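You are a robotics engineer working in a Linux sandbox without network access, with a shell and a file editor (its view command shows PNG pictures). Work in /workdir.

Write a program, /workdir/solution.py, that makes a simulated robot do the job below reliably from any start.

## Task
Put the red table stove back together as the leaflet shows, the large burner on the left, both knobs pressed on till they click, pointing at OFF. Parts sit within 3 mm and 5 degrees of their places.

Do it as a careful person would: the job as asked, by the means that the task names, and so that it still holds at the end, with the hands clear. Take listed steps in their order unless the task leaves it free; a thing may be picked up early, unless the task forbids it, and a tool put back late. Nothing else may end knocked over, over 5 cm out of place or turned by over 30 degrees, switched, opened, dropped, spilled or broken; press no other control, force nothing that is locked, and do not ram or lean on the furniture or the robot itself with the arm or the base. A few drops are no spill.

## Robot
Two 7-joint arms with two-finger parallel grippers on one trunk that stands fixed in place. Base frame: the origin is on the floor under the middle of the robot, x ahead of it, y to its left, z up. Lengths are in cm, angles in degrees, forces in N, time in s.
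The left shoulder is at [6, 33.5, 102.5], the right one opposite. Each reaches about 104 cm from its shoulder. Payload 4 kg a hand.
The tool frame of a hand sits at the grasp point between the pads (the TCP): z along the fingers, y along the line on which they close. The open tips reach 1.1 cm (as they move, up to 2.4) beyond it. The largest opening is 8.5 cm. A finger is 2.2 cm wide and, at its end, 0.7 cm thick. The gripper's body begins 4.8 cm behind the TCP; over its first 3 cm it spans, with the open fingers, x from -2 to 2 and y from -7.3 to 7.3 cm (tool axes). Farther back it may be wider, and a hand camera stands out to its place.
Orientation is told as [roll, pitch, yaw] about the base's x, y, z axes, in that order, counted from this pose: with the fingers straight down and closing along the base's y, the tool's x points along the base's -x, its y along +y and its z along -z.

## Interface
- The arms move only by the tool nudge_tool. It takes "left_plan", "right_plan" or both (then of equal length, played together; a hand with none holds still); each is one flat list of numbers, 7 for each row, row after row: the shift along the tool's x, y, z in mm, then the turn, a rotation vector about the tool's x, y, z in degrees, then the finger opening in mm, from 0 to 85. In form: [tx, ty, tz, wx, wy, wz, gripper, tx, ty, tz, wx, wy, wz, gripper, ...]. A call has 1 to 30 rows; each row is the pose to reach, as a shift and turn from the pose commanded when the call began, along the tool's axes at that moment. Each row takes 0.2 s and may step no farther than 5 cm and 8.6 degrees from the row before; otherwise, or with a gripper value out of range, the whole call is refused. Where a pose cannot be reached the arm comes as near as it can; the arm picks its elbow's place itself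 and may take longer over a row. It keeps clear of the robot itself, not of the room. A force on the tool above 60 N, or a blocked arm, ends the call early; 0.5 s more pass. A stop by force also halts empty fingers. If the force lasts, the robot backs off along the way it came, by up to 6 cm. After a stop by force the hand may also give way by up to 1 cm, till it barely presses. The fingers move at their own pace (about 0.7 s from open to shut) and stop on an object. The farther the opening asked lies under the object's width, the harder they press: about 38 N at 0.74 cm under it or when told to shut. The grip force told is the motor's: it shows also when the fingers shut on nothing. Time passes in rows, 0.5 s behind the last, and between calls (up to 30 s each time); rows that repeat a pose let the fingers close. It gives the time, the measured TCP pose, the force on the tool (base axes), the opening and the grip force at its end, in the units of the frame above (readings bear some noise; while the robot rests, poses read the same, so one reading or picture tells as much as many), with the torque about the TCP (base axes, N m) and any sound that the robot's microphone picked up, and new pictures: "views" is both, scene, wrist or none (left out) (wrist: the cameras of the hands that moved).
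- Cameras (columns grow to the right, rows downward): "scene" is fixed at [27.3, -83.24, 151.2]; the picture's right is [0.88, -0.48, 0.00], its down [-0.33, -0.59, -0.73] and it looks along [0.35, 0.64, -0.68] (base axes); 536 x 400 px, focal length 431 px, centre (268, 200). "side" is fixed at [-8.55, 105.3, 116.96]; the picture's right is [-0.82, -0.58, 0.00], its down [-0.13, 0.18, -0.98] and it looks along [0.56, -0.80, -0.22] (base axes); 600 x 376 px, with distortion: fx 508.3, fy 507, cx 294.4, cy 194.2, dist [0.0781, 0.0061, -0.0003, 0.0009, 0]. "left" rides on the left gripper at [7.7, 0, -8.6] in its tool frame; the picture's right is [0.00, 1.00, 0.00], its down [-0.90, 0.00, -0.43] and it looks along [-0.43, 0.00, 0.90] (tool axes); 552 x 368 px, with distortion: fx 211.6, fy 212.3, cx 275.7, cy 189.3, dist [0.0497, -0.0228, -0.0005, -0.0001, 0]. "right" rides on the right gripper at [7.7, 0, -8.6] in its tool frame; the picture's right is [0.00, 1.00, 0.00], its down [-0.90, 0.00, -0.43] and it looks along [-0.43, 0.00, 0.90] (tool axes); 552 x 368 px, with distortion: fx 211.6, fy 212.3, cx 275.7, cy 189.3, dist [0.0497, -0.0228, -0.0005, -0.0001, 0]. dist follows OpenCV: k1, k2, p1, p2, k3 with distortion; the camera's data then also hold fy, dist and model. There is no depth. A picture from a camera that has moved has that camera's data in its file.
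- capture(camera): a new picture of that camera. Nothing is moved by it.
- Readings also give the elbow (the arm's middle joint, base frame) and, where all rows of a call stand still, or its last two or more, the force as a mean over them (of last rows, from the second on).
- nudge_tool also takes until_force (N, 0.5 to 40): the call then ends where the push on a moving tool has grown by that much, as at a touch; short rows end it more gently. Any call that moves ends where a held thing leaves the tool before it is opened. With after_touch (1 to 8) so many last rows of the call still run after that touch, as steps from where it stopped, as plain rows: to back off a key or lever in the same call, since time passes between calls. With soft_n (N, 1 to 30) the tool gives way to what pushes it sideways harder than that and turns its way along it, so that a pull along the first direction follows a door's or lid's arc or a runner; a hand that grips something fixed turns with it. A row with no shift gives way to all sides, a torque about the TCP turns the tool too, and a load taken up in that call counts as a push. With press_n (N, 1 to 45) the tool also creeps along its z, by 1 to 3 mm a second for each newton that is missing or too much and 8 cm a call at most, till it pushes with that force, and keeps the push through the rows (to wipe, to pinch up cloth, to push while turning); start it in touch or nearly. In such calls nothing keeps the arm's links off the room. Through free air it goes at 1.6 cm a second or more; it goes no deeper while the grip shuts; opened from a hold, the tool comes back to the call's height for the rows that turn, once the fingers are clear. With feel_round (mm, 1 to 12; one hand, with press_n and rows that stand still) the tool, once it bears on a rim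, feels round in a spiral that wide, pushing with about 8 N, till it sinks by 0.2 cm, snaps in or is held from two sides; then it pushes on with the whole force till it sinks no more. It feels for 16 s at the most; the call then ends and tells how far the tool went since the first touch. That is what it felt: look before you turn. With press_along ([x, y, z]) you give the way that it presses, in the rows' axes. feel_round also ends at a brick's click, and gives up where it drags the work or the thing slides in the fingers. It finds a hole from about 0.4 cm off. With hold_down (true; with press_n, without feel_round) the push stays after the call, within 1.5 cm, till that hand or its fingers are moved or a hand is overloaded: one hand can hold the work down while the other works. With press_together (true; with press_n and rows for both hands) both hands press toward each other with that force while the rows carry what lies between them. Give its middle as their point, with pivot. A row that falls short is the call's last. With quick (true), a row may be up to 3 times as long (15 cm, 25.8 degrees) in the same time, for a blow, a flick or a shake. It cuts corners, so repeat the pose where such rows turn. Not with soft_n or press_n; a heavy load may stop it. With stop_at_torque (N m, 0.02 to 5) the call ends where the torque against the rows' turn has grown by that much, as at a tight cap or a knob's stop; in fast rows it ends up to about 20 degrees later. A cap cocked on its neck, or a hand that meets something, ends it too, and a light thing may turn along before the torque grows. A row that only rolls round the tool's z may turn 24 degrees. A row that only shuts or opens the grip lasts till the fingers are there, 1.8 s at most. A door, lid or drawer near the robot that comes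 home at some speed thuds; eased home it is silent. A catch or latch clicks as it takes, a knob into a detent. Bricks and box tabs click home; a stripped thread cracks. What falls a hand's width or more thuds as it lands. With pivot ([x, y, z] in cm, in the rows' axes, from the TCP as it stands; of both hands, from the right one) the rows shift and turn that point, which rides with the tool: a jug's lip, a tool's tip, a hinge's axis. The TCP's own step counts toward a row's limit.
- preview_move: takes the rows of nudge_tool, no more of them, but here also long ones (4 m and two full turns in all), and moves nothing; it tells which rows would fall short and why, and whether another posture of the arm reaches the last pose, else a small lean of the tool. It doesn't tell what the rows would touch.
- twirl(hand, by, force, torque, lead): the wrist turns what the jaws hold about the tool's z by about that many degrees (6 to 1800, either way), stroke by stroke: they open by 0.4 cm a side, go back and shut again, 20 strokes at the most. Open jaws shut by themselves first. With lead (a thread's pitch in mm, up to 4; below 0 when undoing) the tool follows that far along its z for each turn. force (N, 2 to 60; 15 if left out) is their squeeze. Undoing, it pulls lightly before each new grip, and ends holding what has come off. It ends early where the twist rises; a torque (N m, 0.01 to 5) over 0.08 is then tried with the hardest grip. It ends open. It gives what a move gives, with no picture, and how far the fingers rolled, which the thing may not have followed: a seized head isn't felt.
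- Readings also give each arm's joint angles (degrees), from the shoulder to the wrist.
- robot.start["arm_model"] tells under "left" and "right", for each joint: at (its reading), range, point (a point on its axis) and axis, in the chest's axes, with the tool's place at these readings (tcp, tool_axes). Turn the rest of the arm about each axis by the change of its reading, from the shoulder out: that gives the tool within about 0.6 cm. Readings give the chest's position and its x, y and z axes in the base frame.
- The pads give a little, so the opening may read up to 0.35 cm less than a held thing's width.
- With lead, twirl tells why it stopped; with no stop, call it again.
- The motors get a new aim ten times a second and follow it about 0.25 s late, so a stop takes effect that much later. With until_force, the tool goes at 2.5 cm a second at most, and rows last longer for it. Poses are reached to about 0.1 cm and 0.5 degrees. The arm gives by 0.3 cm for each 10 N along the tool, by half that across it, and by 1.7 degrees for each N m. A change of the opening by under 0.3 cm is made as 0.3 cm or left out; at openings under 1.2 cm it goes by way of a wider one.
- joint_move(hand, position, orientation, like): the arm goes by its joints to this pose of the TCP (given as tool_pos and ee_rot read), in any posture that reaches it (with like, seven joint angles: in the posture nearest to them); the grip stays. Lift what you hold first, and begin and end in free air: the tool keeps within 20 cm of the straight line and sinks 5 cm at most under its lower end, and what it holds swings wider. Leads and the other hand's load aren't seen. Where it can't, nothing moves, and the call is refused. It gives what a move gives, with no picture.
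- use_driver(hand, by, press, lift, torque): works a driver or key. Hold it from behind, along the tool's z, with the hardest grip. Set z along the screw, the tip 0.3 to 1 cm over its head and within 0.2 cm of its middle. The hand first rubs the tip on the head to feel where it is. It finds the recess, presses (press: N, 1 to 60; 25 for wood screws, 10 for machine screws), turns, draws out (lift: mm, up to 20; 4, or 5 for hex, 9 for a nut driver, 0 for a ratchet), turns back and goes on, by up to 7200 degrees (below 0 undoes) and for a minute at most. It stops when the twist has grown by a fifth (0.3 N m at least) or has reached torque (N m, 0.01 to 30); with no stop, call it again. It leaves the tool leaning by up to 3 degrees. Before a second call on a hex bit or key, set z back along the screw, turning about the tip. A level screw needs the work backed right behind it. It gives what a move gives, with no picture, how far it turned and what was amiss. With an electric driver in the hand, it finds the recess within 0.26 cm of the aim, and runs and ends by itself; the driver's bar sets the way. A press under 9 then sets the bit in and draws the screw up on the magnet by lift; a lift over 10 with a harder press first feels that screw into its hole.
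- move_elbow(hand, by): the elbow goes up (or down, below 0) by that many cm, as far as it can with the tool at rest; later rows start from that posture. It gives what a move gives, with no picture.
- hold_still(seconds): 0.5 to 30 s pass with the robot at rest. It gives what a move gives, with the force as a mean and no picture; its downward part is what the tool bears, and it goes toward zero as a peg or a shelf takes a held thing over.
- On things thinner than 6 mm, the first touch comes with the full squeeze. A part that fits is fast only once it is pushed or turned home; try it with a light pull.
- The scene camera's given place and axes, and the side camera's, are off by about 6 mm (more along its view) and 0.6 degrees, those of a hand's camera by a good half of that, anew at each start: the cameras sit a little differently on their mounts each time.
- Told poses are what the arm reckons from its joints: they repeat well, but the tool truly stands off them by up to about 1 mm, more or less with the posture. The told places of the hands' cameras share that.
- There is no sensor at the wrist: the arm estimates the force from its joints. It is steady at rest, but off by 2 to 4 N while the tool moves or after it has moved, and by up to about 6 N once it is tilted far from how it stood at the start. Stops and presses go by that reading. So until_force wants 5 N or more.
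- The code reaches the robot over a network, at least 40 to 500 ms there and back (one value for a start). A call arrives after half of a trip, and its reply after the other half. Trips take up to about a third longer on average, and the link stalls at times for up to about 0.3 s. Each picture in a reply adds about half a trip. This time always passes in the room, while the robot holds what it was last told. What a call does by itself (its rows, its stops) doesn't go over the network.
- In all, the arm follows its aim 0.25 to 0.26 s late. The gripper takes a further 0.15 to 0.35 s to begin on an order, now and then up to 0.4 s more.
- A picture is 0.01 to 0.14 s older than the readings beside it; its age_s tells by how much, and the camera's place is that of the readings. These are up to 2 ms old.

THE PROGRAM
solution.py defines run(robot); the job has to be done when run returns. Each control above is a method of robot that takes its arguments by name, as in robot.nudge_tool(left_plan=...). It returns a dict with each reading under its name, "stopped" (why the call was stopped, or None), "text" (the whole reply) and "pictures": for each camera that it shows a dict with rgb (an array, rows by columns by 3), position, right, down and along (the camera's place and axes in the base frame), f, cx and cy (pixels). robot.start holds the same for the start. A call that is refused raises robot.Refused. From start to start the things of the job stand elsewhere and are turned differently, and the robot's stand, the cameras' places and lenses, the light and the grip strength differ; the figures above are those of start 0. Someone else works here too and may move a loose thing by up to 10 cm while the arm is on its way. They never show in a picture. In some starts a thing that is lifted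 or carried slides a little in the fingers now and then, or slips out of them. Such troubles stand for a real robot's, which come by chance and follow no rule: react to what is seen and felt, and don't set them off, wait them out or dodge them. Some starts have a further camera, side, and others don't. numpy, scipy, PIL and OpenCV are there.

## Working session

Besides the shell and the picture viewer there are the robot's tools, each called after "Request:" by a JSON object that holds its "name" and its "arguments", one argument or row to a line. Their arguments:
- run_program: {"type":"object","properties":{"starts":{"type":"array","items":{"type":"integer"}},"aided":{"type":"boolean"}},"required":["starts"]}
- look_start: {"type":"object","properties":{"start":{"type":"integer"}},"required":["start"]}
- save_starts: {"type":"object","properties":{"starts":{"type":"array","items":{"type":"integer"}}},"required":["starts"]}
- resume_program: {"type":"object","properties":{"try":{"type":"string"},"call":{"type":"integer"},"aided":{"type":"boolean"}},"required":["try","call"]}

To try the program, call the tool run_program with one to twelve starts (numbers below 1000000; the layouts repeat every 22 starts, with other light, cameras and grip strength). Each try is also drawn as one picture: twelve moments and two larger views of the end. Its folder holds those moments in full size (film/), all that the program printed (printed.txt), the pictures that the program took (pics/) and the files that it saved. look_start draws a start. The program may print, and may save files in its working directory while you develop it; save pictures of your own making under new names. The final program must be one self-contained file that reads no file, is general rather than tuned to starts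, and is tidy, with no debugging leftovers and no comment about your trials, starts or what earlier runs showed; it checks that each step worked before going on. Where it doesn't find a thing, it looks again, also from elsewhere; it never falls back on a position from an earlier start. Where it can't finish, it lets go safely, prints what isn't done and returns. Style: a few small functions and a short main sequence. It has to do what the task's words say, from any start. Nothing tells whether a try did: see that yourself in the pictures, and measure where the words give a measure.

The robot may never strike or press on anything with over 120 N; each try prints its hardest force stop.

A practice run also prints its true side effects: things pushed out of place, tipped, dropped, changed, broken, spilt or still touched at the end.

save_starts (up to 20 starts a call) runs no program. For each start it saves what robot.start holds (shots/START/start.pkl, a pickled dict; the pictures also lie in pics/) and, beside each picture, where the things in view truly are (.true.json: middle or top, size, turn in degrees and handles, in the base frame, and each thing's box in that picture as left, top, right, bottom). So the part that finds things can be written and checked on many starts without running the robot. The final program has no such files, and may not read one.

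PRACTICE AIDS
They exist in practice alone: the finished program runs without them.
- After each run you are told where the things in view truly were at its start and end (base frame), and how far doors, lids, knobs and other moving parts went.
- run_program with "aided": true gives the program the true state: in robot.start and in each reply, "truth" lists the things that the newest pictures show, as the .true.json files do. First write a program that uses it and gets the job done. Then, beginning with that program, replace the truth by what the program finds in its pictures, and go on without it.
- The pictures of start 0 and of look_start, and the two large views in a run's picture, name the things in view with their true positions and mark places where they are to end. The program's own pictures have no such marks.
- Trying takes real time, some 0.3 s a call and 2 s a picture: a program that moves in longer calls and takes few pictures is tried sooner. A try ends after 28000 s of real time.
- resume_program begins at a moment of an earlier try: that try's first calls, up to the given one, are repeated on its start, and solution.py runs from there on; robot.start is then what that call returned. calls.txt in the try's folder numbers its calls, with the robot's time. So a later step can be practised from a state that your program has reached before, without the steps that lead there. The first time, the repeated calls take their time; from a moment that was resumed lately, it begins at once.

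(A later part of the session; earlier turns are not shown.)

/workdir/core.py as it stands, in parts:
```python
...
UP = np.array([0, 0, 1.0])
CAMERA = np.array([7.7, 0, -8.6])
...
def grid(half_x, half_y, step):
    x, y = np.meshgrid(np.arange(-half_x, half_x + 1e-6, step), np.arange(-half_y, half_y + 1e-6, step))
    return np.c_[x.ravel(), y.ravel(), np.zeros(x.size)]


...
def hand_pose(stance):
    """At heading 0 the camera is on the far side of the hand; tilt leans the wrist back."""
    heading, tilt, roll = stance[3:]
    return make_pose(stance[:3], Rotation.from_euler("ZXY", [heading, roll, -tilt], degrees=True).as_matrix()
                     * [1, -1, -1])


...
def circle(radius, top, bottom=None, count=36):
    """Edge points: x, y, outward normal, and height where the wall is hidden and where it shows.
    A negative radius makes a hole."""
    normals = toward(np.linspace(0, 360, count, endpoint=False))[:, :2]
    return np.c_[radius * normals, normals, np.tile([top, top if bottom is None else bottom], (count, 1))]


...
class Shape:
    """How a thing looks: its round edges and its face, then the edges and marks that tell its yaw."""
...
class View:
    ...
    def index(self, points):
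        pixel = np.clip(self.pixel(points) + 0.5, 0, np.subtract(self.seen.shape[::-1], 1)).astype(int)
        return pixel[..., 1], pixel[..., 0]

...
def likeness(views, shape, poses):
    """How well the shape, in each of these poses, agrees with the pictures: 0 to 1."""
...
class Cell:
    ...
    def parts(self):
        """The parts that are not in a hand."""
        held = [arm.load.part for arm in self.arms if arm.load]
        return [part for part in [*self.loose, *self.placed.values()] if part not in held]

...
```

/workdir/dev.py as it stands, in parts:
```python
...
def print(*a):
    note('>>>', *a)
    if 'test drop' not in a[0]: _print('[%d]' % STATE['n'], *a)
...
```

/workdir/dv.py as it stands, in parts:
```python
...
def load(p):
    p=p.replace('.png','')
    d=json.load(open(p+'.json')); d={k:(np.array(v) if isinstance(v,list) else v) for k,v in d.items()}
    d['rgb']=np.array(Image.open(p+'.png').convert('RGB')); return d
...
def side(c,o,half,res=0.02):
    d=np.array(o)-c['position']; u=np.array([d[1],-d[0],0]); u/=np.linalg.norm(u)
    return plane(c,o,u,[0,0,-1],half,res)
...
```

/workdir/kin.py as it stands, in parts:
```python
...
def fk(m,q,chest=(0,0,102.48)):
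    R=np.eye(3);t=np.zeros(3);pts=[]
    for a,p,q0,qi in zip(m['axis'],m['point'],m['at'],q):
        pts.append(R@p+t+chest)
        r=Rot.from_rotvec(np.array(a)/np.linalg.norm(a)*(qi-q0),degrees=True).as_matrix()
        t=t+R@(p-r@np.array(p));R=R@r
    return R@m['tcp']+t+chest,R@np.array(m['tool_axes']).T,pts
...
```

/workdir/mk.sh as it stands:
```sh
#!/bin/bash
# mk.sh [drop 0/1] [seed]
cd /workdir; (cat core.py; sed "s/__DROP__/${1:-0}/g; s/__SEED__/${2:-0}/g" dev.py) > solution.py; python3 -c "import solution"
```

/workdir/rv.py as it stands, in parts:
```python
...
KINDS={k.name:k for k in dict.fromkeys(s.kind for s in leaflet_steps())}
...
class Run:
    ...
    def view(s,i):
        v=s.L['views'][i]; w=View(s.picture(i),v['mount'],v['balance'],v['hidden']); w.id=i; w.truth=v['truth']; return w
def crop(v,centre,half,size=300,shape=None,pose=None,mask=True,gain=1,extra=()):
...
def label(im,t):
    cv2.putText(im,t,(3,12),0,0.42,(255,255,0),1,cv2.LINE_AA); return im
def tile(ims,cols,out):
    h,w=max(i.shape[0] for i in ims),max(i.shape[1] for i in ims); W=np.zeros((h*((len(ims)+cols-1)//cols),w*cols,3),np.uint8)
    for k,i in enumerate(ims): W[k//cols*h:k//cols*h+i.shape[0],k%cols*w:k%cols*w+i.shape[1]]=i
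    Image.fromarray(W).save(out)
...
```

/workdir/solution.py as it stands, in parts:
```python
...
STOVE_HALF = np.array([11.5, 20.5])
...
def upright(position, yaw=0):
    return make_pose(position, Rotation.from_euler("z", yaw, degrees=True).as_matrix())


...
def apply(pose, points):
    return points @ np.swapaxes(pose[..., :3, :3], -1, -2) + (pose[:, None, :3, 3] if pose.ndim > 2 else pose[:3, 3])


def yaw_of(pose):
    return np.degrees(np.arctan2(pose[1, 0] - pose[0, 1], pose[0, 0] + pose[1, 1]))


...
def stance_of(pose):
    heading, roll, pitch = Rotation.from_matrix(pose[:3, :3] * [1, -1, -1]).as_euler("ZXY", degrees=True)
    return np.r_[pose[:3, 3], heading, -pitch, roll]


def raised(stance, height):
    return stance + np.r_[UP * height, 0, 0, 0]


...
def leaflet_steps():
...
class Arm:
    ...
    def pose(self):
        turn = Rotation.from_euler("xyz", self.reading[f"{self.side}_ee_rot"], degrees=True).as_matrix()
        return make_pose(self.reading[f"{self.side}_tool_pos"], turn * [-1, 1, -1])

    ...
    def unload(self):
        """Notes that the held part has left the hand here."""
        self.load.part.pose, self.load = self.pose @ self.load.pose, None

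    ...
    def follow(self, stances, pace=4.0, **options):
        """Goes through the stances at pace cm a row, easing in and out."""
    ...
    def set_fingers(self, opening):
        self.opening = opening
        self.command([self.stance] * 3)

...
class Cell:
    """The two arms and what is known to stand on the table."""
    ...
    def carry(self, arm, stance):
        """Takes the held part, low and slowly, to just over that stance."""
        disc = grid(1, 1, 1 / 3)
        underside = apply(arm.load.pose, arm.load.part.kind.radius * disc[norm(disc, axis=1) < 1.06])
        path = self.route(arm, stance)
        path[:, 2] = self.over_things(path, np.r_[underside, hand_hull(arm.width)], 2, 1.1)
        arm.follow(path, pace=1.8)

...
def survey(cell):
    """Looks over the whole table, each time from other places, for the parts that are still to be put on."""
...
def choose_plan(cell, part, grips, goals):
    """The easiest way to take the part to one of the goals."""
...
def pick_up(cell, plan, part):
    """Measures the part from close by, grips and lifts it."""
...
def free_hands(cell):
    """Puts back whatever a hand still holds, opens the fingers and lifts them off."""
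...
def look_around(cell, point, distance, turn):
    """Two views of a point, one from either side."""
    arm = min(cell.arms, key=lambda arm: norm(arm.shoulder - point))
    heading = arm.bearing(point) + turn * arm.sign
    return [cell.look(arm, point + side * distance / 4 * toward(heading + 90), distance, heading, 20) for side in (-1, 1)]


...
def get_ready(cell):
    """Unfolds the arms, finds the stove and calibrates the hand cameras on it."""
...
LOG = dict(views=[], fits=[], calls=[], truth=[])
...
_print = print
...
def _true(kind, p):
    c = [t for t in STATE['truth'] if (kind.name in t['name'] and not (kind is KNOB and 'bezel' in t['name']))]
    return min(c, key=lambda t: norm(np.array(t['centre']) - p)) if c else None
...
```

View /workdir/tmp/a.png

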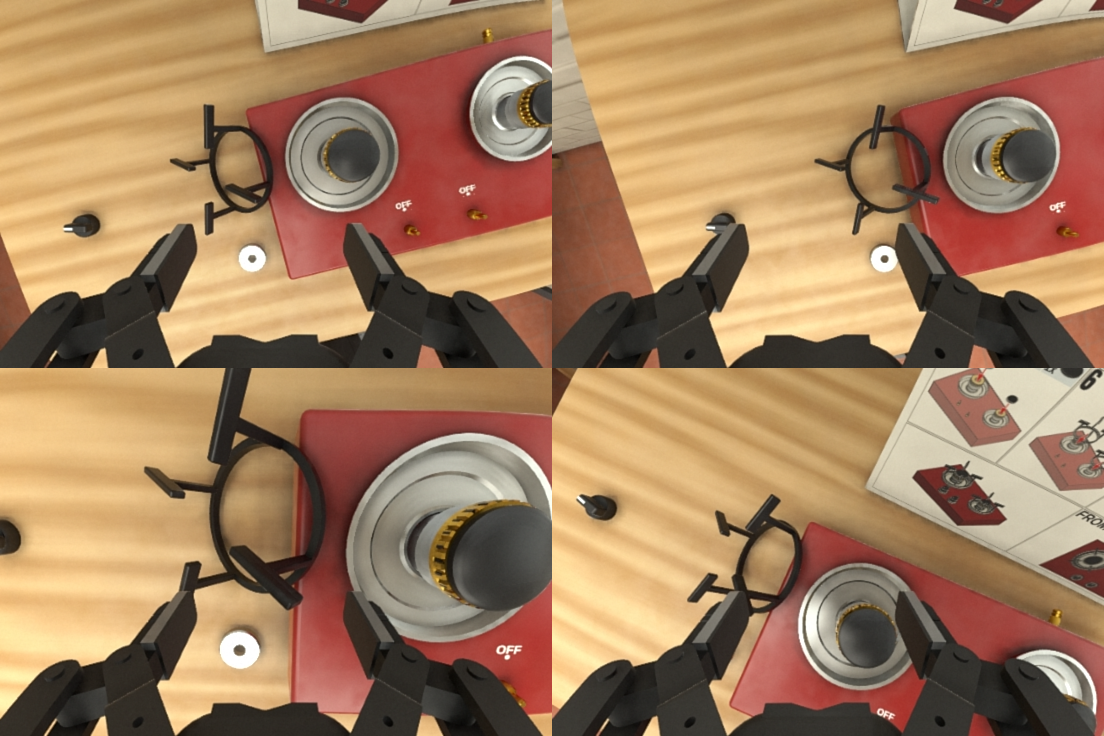

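```bash
cd /workdir && cat > exp1.py <<'EOF'

# ---- experiment: release each part near the stove's edge and look at how it lands
def _exp(robot):
    cell = Cell(robot, leaflet_steps()); get_ready(cell); survey(cell)
    rng = np.random.default_rng(int(abs(cell.loose[0].pose[0, 3]) * 100)); used = []
    order = [s for s in cell.steps if s.kind.radius < 4] + [s for s in cell.steps if s.kind.radius > 4]
    todo = list(cell.loose)
    for step in order:
        try:
            part = max((p for p in todo if p.kind is step.kind), key=lambda p: p.pose[1, 3] * step.spot[1]); todo.remove(part)
            r = part.kind.radius; out = rng.uniform(0, r + 0.5); h = STOVE_HALF + out
            feet = [np.array([-h[0], y, 0]) for y in np.arange(-19, 20, 2.)] + [np.array([x, s * h[1], 0]) for x in np.arange(-9, 10, 2.) for s in (-1, 1)]
            feet = apply(cell.stove, np.array(feet))
            gap = [min(min(norm(f[:2] - p.pose[:2, 3]) - p.kind.radius - r for p in cell.loose if p is not part), 3) - 0.02 * norm(f - part.pose[:3, 3]) for f in feet]
            goal = upright(feet[np.argmax(gap)], yaw_of(part.pose))
            plan = choose_plan(cell, part, part.kind.turning_grips or part.kind.grips, [goal]); arm = plan.arm
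            pick_up(cell, plan, part)
            cell.carry(arm, stance_of(upright(goal[:3, 3], yaw_of(part.pose) + plan.place_heading - plan.pick_heading) @ inv(arm.load.pose)))
            arm.unload(); arm.set_fingers(plan.grip.opening); arm.follow([raised(arm.stance, 7)], pace=2); part.in_doubt = True
            foot = part.pose[:3, 3]; views = look_around(cell, np.r_[foot[:2], 76 + part.kind.height], 17 + r, 0)
            t = _true(part.kind, np.r_[foot[:2], 76])
            LOG['truth'].append(dict(name=part.kind.name, views=[v.id for v in views], pose=part.pose, true=t, stove=cell.stove))
            _print('%s out %.1f: tilt %s z %.1f moved %.1f' % (part.kind.name, out, t['tilt'], t['centre'][2], norm(foot[:2] - t['centre'][:2])))
            part.pose = upright(np.r_[t['centre'][:2], t['centre'][2] - part.kind.height / 2 + (r if t['tilt'] > 20 else 0)]); part.in_doubt = False
        except (Setback, ValueError) as e:
            _print(step.name, e); free_hands(cell)
_run = _exp
EOF
./mk.sh 0; cat exp1.py >> solution.py
```

```text
(no output)
```

Request:
{"name": "run_program", "arguments": {
  "starts": [0,7,12],
  "aided": true
}}

```text
start 0: the program ran to its end; ended at 574 s after 256 calls; force stops 0; side effects: stove small knob on the floor; picture: runs/018_start0/film.png
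truly, at the start (base frame, cm): large drip ring middle [59.7, 28.4, 74.6], turned 165.0 degrees; large burner cup middle [57.3, 10.5, 75.4], turned -82.0 degrees; large burner crown middle [57.0, -27.3, 74.8], turned -68.0 degrees; large burner cap middle [54.4, -6.3, 74.6], turned 157.0 degrees; large pan support middle [82.7, 23.3, 76.7], turned -70.0 degrees; stove knob bezel middle [67.5, 15.5, 74.4], turned -108.0 degrees; small drip ring middle [55.3, -43.8, 74.6], turned -166.0 degrees; small burner cup middle [68.6, -52.0, 75.4], turned -169.0 degrees; small burner crown middle [54.6, 2.5, 74.8], turned 173.0 degrees; small burner cap middle [55.7, -14.6, 74.6], turned -24.0 degrees; small pan support middle [82.9, -41.9, 76.7], turned 88.0 degrees; stove knob bezel middle [71.8, -36.6, 74.4], turned 160.0 degrees; black stove knob middle [74.4, 38.3, 75.2], turned -39.0 degrees; black stove knob middle [86.5, -54.9, 75.2], turned 135.0 degrees
truly, at the end (base frame, cm): large drip ring middle [55.4, -9.3, 75.1], turned 117.0 degrees; large burner cup middle [52.6, 8.9, 75.4], turned -95.0 degrees; large burner crown middle [59.5, -26.4, 74.8], turned -74.0 degrees; large burner cap middle [58.2, -1.4, 74.6], turned -119.0 degrees; large pan support middle [81.8, 16.9, 77.5], turned -65.0 degrees; stove knob bezel middle [68.9, 25.2, 74.4], turned 32.0 degrees; small drip ring middle [64.2, 16.5, 74.6], turned -121.0 degrees; small burner cup middle [64.5, -37.4, 75.4], turned 133.0 degrees; small burner crown middle [55.4, 3.0, 74.8], turned -176.0 degrees; small burner cap middle [59.7, -15.6, 74.6], turned -101.0 degrees; small pan support middle [85.0, -33.9, 79.4], turned 47.0 degrees; stove knob bezel middle [70.9, -31.8, 76.1], turned 159.0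 degrees; black stove knob middle [73.4, 17.0, 75.2], turned 123.0 degrees; black stove knob middle [36.3, -8.1, 1.2], turned -111.0 degrees; red table stove middle [74.0, -10.0, 77.9], turned -90.0 degrees; leaflet middle [104.2, -17.6, 87.3], turned -88.0 degrees
large burner cup out 3.0: tilt 180 z 75.4 moved 6.8
small burner cup out 1.6: tilt 180 z 75.4 moved 5.4
large burner crown out 3.0: tilt 0 z 74.8 moved 0.5
small burner crown it slipped out of the fingers
large burner cap out 2.8: tilt 156 z 75.5 moved 6.3
small burner cap out 0.5: tilt 180 z 74.6 moved 2.3
bezel out 0.2: tilt 180 z 74.4 moved 11.0
bezel out 1.9: tilt 65 z 76.1 moved 0.4
knob out 1.3: tilt 128 z 75.2 moved 5.3
knob out 0.9: tilt 128 z 75.2 moved 28.5
large drip ring out 7.0: tilt 4 z 75.1 moved 0.7
small drip ring out 4.6: tilt 0 z 74.6 moved 1.3
large pan support out 6.6: tilt 7 z 77.5 moved 1.2
small pan support out 4.0: tilt 43 z 79.4 moved 2.1

start 7: the program ran to its end; ended at 530 s after 244 calls; force stops 0; side effects: stove small knob on the floor; picture: runs/018_start7/film.png
truly, at the start (base frame, cm): large drip ring middle [59.5, 31.5, 74.6], turned -90.0 degrees; large burner cup middle [57.3, 16.3, 75.4], turned -8.0 degrees; large burner crown middle [72.7, -35.9, 74.8], turned 118.0 degrees; large burner cap middle [57.6, -7.1, 74.6], turned -89.0 degrees; large pan support middle [78.8, 32.6, 76.7], turned 98.0 degrees; stove knob bezel middle [76.9, 19.9, 74.4], turned -107.0 degrees; small drip ring middle [61.7, -49.8, 74.6], turned 0.0 degrees; small burner cup middle [53.9, -29.6, 75.4], turned -163.0 degrees; small burner crown middle [52.8, 5.0, 74.8], turned -34.0 degrees; small burner cap middle [51.2, -18.1, 74.6], turned 84.0 degrees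; small pan support middle [84.3, -36.0, 76.7], turned 177.0 degrees; stove knob bezel middle [64.0, -39.7, 74.4], turned -106.0 degrees; black stove knob middle [65.4, 48.7, 75.2], turned -147.0 degrees; black stove knob middle [71.9, -44.5, 75.2], turned 68.0 degrees; red table stove middle [74.0, -5.0, 77.9], turned -90.0 degrees
truly, at the end (base frame, cm): large drip ring middle [68.3, 19.7, 77.9], turned -113.0 degrees; large burner cup middle [58.4, 6.0, 75.4], turned -14.0 degrees; large burner crown middle [72.5, -32.1, 74.8], turned -124.0 degrees; large burner cap middle [60.1, -8.2, 74.6], turned -74.0 degrees; large pan support middle [83.4, 19.6, 79.7], turned 98.0 degrees; stove knob bezel middle [76.6, 20.7, 74.4], turned 57.0 degrees; small drip ring middle [62.0, -40.9, 75.0], turned 6.0 degrees; small burner cup middle [53.9, -38.4, 75.4], turned -162.0 degrees; small burner crown middle [57.1, 14.0, 74.8], turned -161.0 degrees; small burner cap middle [59.0, -18.9, 74.6], turned 79.0 degrees; small pan support middle [82.5, -35.1, 76.7], turned 178.0 degrees; stove knob bezel middle [64.8, -34.3, 74.4], turned 139.0 degrees; black stove knob middle [60.9, 16.0, 75.7], turned -147.0 degrees; black stove knob middle [86.8, 15.1, 1.2], turned -172.0 degrees; red table stove middle [74.0, -5.0, 77.9], turned -90.0 degrees
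large burner cup out 2.8: tilt 180 z 75.4 moved 8.0
small burner cup it is not where it was
large burner crown out 2.0: tilt 180 z 74.8 moved 4.5
small burner crown out 0.5: tilt 180 z 74.8 moved 4.9
large burner cap out 2.0: tilt 180 z 74.6 moved 0.3
small burner cap out 0.5: tilt 180 z 74.6 moved 3.0
bezel out 1.2: tilt 180 z 74.4 moved 4.0
bezel out 0.6: tilt 180 z 74.4 moved 8.7
knob out 0.5: tilt 90 z 75.7 moved 3.3
knob out 0.3: tilt 90 z 75.7 moved 44.2
large drip ring out 1.9: tilt 34 z 77.9 moved 2.8
small drip ring it slipped out of the fingers
large pan support out 3.8: tilt 37 z 79.7 moved 0.6
small pan support it slipped out of the fingers

start 12: the program ran to its end; ended at 601 s after 236 calls; force stops 0; side effects: stove small cap on the floor; picture: runs/018_start12/film.png
truly, at the start (base frame, cm): large drip ring middle [60.1, 41.2, 74.6], turned -32.0 degrees; large burner cup middle [60.5, 16.1, 75.4], turned -96.0 degrees; large burner crown middle [63.0, -19.4, 74.8], turned -89.0 degrees; large burner cap middle [62.1, 0.4, 74.6], turned -175.0 degrees; large pan support middle [81.5, 34.3, 76.7], turned -81.0 degrees; stove knob bezel middle [66.3, 24.1, 74.4], turned 170.0 degrees; small drip ring middle [63.2, -51.7, 74.6], turned 105.0 degrees; small burner cup middle [61.0, -34.4, 75.4], turned 107.0 degrees; small burner crown middle [62.6, 8.7, 74.8], turned -174.0 degrees; small burner cap middle [59.1, -11.0, 74.6], turned -112.0 degrees; small pan support middle [79.0, -41.9, 76.7], turned -72.0 degrees; stove knob bezel middle [54.8, -20.9, 74.4], turned 119.0 degrees; black stove knob middle [59.7, 25.7, 75.2], turned -83.0 degrees; black stove knob middle [73.7, -29.7, 75.2], turned -80.0 degrees; red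 table stove middle [79.0, -5.0, 77.9], turned -90.0 degrees
truly, at the end (base frame, cm): large drip ring middle [61.4, 36.9, 74.6], turned -38.0 degrees; large burner cup middle [69.6, 17.2, 76.5], turned -117.0 degrees; large burner crown middle [62.4, -19.9, 74.8], turned -88.0 degrees; large burner cap middle [62.7, 0.6, 74.6], turned 2.0 degrees; large pan support middle [88.1, 18.4, 79.8], turned -66.0 degrees; stove knob bezel middle [78.1, 22.6, 74.4], turned -177.0 degrees; small drip ring middle [87.7, -31.8, 75.9], turned 135.0 degrees; small burner cup middle [66.2, -33.0, 75.4], turned 115.0 degrees; small burner crown middle [62.8, 6.3, 74.8], turned 35.0 degrees; small burner cap middle [28.3, -22.6, 0.6], turned 73.0 degrees; small pan support middle [61.5, 12.7, 77.5], turned 29.0 degrees; stove knob bezel middle [60.7, -10.1, 74.4], turned 60.0 degrees; black stove knob middle [79.9, 16.8, 75.5], turned 40.0 degrees; black stove knob middle [82.5, -27.8, 75.2], turned -77.0 degrees; red table stove middle [79.0, -5.0, 77.9], turned -90.0 degrees
large burner cup out 1.6: tilt 69 z 76.6 moved 0.1
small burner cup it slipped out of the fingers
large burner crown it slipped out of the fingers
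small burner crown out 1.0: tilt 180 z 74.8 moved 3.8
large burner cap out 0.1: tilt 180 z 74.6 moved 5.3
small burner cap out 1.0: tilt 0 z 0.6 moved 40.0
bezel out 0.2: tilt 180 z 74.4 moved 7.0
bezel out 1.9: tilt 180 z 74.4 moved 4.8
knob out 1.8: tilt 106 z 75.5 moved 4.1
right knob it is not where it was
large drip ring it slipped out of the fingers
small drip ring out 6.0: tilt 14 z 75.9 moved 0.2
large pan support out 2.6: tilt 41 z 79.8 moved 0.5
small pan support out 5.2: tilt 9 z 77.5 moved 1.4
```

```bash
cd /workdir
python3 - <<'EOF'
from rv import *
ims=[]
for rn in ('018_start0','018_start7','018_start12'):
    R=Run(rn)
    for e in R.L['truth']:
        t=e['true']
        if t['centre'][2]<70 or t['tilt']<50: continue
        c=np.array(t['centre']); vs=[R.view(i) for i in e['views']]
        v=min(vs,key=lambda v:norm(v.eye[:2]-c[:2]))
        if not v.seen[v.index(c)]: continue
        ims.append(label(crop(v,c,3.8,210,mask=False),f"{e['name'].replace('burner ','')} {t['tilt']} v{v.id}"))
print(len(ims)); tile(ims[:24],6,'tmp/a.png')
print(R.L['truth'][0]['true'])
EOF
```

```text
21
{'name': 'large burner cup', 'centre': [69.9, 17.2, 76.6], 'size': [5.4, 5.4, 2.8], 'yaw': -100.0, 'tilt': 69, 'foot_top_z': [73.4, 79.8]}
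```

View /workdir/tmp/a.png

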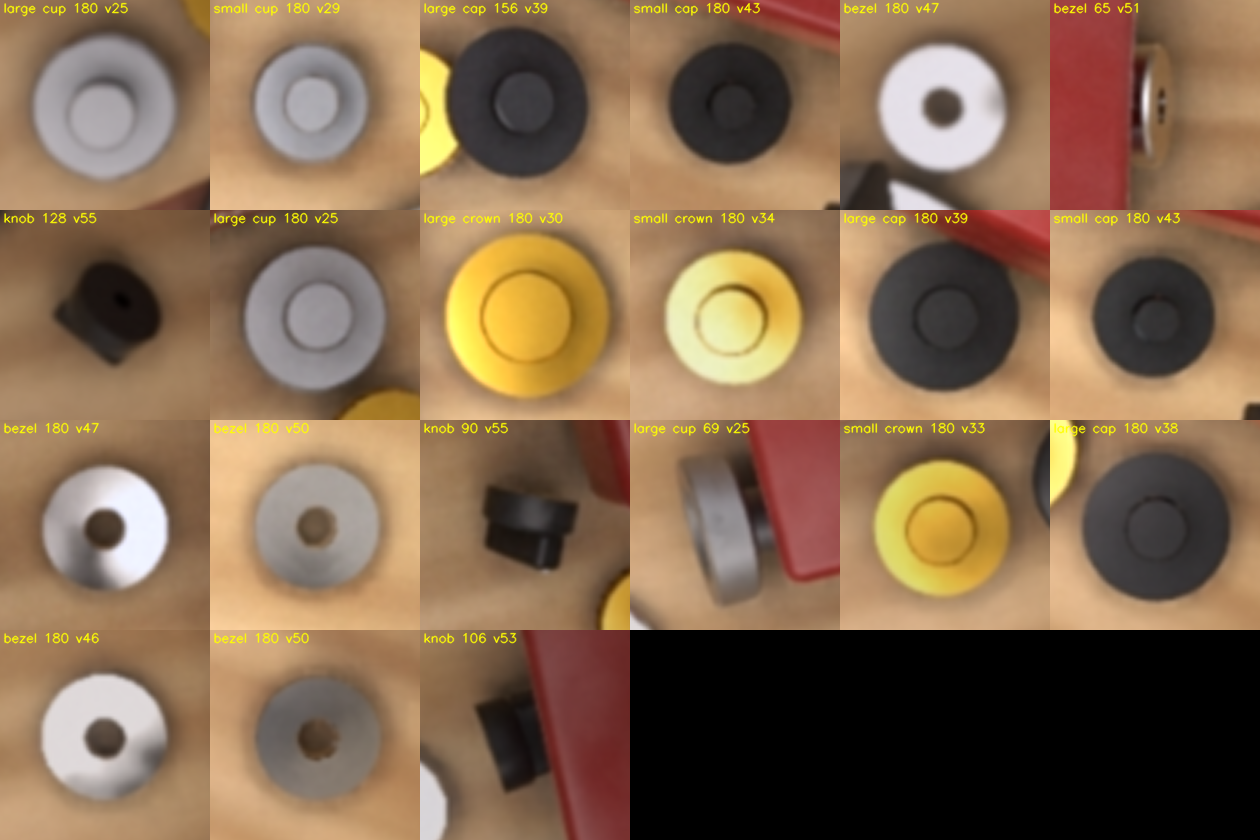

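```bash
cd /workdir && cat > u1.py <<'EOF'
from rv import *
import pickle
P={}
for rn in ('018_start0','018_start7','018_start12'):
    R=Run(rn)
    for e in R.L['truth']:
        t=e['true']
        if t['tilt']!=180: continue
        vs=[R.view(i) for i in e['views']]; c=np.array(t['centre']); k=KINDS[e['name']]
        H=k.height; top={'cup':1.6,'rown':1.0,'cap':.6,'ezel':.8}[[w for w in('cup','rown','cap','ezel') if e['name'].endswith(w)][0]]
        def scan(rs,hs,xy=None):
            best=[]
            G=grid(.3,.3,.05)+np.r_[c[:2],74] if xy is None else xy[None]
            for r in rs:
                for h in hs:
                    sh=Shape(circle(r,h,count=48),k.shape.face); s=likeness(vs,sh,upright(G)); best.append((s.max(),r,h,G[s.argmax()]))
            return max(best,key=lambda b:b[0])
        o=scan(np.arange(k.radius-.3,k.radius+.11,.03),np.arange(top-.5,top+.21,.1))
        i=scan(np.arange(.5,k.radius-.6,.03),np.arange(H-.6,H+.11,.1),o[3])
        print(e['name'],rn[-7:],'outer %.2f r %.2f h %.1f'%o[:3],'inner %.2f r %.2f h %.1f'%i[:3])
s=pickle.load(open('shots/5/start.pkl','rb'))
print([j['range'] for j in s['arm_model']['left']['joints']] if isinstance(s['arm_model']['left'],dict) and 'joints' in s['arm_model']['left'] else s['arm_model']['left'])
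EOF
python3 u1.py; cat kin.py | head -50
```

```text
large burner cup _start0 outer 0.77 r 2.55 h 1.4 inner 0.64 r 1.04 h 2.6
small burner cup _start0 outer 0.63 r 2.08 h 1.1 inner 0.58 r 0.86 h 2.7
small burner cap _start0 outer 0.71 r 2.20 h 0.5 inner 0.49 r 0.68 h 1.0
bezel _start0 outer 0.83 r 2.23 h 0.7 inner 0.85 r 0.71 h 0.7
large burner cup _start7 outer 0.76 r 2.49 h 1.7 inner 0.71 r 1.07 h 2.8
large burner crown _start7 outer 0.70 r 2.87 h 1.1 inner 0.61 r 1.46 h 1.6
small burner crown _start7 outer 0.66 r 2.40 h 1.1 inner 0.54 r 1.07 h 1.6
large burner cap _start7 outer 0.52 r 2.70 h 0.5 inner 0.40 r 1.01 h 1.1
small burner cap _start7 outer 0.62 r 2.20 h 0.5 inner 0.40 r 0.71 h 1.0
bezel _start7 outer 0.78 r 2.20 h 0.8 inner 0.79 r 0.71 h 0.8
bezel _start7 outer 0.71 r 2.20 h 0.8 inner 0.71 r 0.71 h 0.8
small burner crown start12 outer 0.77 r 2.40 h 1.0 inner 0.54 r 1.31 h 1.2
large burner cap start12 outer 0.64 r 2.67 h 0.7 inner 0.45 r 0.98 h 1.1
bezel start12 outer 0.72 r 2.20 h 0.8 inner 0.82 r 0.71 h 0.9
bezel start12 outer 0.65 r 2.23 h 0.8 inner 0.66 r 0.71 h 0.8
{'at': [0.35, 14.4, -30.85, 81.04, 7.34, 86.57, 149.14], 'range': [[-175.0, 175.0], [-126.0, 126.0], [-175.0, 175.0], [2.0, 145.0], [-175.0, 175.0], [-117.0, 117.0], [-175.0, 175.0]], 'point': [[6.0, 33.0, -12.84], [6.0, 33.54, 0.0], [11.24, 34.14, 20.38], [16.15, 33.56, 40.84], [33.69, 22.35, 39.67], [42.76, 16.92, 39.03], [42.75, 16.9, 22.29]], 'axis': [[0.0, 0.0, -1.0], [0.0062, 1.0, 0.0], [0.2486, -0.0015, 0.9686], [0.5019, 0.8555, -0.1275], [0.857, -0.5118, -0.0599], [0.5127, 0.8586, 0.0], [-0.0001, 0.0001, -1.0]], 'slides': [False, False, False, False, False, False, False], 'tcp': [42.75, 16.9, 8.08], 'tool_axes': [[-1.0, -0.0002, 0.0001], [-0.0002, 1.0, 0.0001], [-0.0001, 0.0001, -1.0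]]}
import numpy as np,pickle
from scipy.optimize import least_squares
from lib0 import *
def fk(m,q,chest=(0,0,102.48)):
    R=np.eye(3);t=np.zeros(3);pts=[]
    for a,p,q0,qi in zip(m['axis'],m['point'],m['at'],q):
        pts.append(R@p+t+chest)
        r=Rot.from_rotvec(np.array(a)/np.linalg.norm(a)*(qi-q0),degrees=True).as_matrix()
        t=t+R@(p-r@np.array(p));R=R@r
    return R@m['tcp']+t+chest,R@np.array(m['tool_axes']).T,pts
def ik(m,p,R,q0):
    def f(q):
        P,Q,_=fk(m,q); return np.r_[P-p,Rot.from_matrix(Q.T@R).as_rotvec(degrees=True),0.001*(q-q0)]
    return least_squares(f,q0).x
if __name__=='__main__':
    np.set_printoptions(precision=1,suppress=True,linewidth=200)
    for i in range(22):
        s=pickle.load(open(f'shots/{i}/start.pkl','rb'))
        print(i,s['left_joint angles'],s['right_joint angles'])
    for side,sg in (('left',1),('right',-1)):
        m=s['arm_model'][side]
        q=ik(m,[48,38*sg,108],frame(0,25.5),np.array([-15,15,-15,100,0,40,0.]));print(q,fk(m,q))
```

```bash
cd /workdir && cat > h1.py <<'EOF'
import pickle, numpy as np
from kin import fk
from core import *
np.set_printoptions(precision=0,suppress=True,linewidth=200)
s=pickle.load(open('shots/5/start.pkl','rb'))
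def ik(m,pose,q0):
    def f(q):
        P,Q,pts=fk(m,q); e=pts[3]-pts[1]; w=pts[5]-pts[1]
        return np.r_[P-pose[:3,3],Rotation.from_matrix(Q.T@pose[:3,:3]).as_rotvec(degrees=True),0.001*(q-q0),0.02*np.cross(w,e)[2]/norm(w[:2])]
    return least_squares(f,q0).x
for side,sg in (('left',1),('right',-1)):
    m=s['arm_model'][side]
    for end in ([56,0,100,-90*sg,100,0],[56,0,100,-90*sg,100,25*sg],[56,0,100,-90*sg,100,-25*sg],[56,0,100,-90*sg,110,65*sg],[56,0,100,-90*sg,110,-65*sg],[56,0,100,-90*sg,130,65*sg],[56,0,100,-90*sg,130,-65*sg]):
        q=np.array([-15,18,-20,90,8,48,0.]); a=np.array([58,25*sg,100,-10*sg,15,0]); mx=0
        for st in np.linspace(a,end,12): q=ik(m,hand_pose(st),q); mx=max(mx,abs(q[5]))
        H=hand_pose(np.array(end,float)); print(side,end[3:],q,'cam',apply(H,CAMERA),'wrist',apply(H,-31*UP),'maxj6 %.0f'%mx)
EOF
python3 h1.py
```

```text
left [-90, 100, 0] [  3.  61.   1.  94. -97.  99. 155.] cam [ 56.  10. 106.] wrist [56. 31. 95.] maxj6 99
left [-90, 100, 25] [  3.  61.   1.  89. -94.  99. 176.] cam [ 53.  10. 106.] wrist [58. 31. 95.] maxj6 99
left [-90, 100, -25] [   4.   59.    1.   99. -100.   97.  133.] cam [ 59.  10. 106.] wrist [54. 31. 95.] maxj6 97
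left [-90, 110, 65] [   4.   67.    1.   71.   95. -107.   24.] cam [ 52.  11. 102.] wrist [66. 29. 96.] maxj6 107
left [-90, 110, -65] [   6.   55.    1.  114. -115.   95.  103.] cam [ 60.  11. 102.] wrist [46. 29. 96.] maxj6 95
left [-90, 130, 65] [   8.   83.    1.   38.   89. -124.    7.] cam [ 56.  12. 100.] wrist [74. 24. 92.] maxj6 124
left [-90, 130, -65] [  17.   61.    1.  125. -143.  112.  113.] cam [ 56.  12. 100.] wrist [38. 24. 92.] maxj6 112
right [90, 100, 0] [  3.  61.   1.  94. -97.  99. 155.] cam [ 56. -10. 106.] wrist [ 56. -31.  95.] maxj6 99
right [90, 100, -25] [  3.  61.   1.  89. -94.  99. 176.] cam [ 53. -10. 106.] wrist [ 58. -31.  95.] maxj6 99
right [90, 100, 25] [   4.   59.    1.   99. -101.   96.  133.] cam [ 59. -10. 106.] wrist [ 54. -31.  95.] maxj6 96
right [90, 110, -65] [   4.   67.    1.   71.   94. -107.   24.] cam [ 52. -11. 102.] wrist [ 66. -29.  96.] maxj6 107
right [90, 110, 65] [   6.   55.    1.  114. -115.   95.  103.] cam [ 60. -11. 102.] wrist [ 46. -29.  96.] maxj6 95
right [90, 130, -65] [   8.   83.    1.   38.   89. -124.    7.] cam [ 56. -12. 100.] wrist [ 74. -24.  92.] maxj6 124
right [90, 130, 65] [  17.   61.    1.  125. -143.  112.  113.] cam [ 56. -12. 100.] wrist [ 38. -24.  92.] maxj6 112
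```

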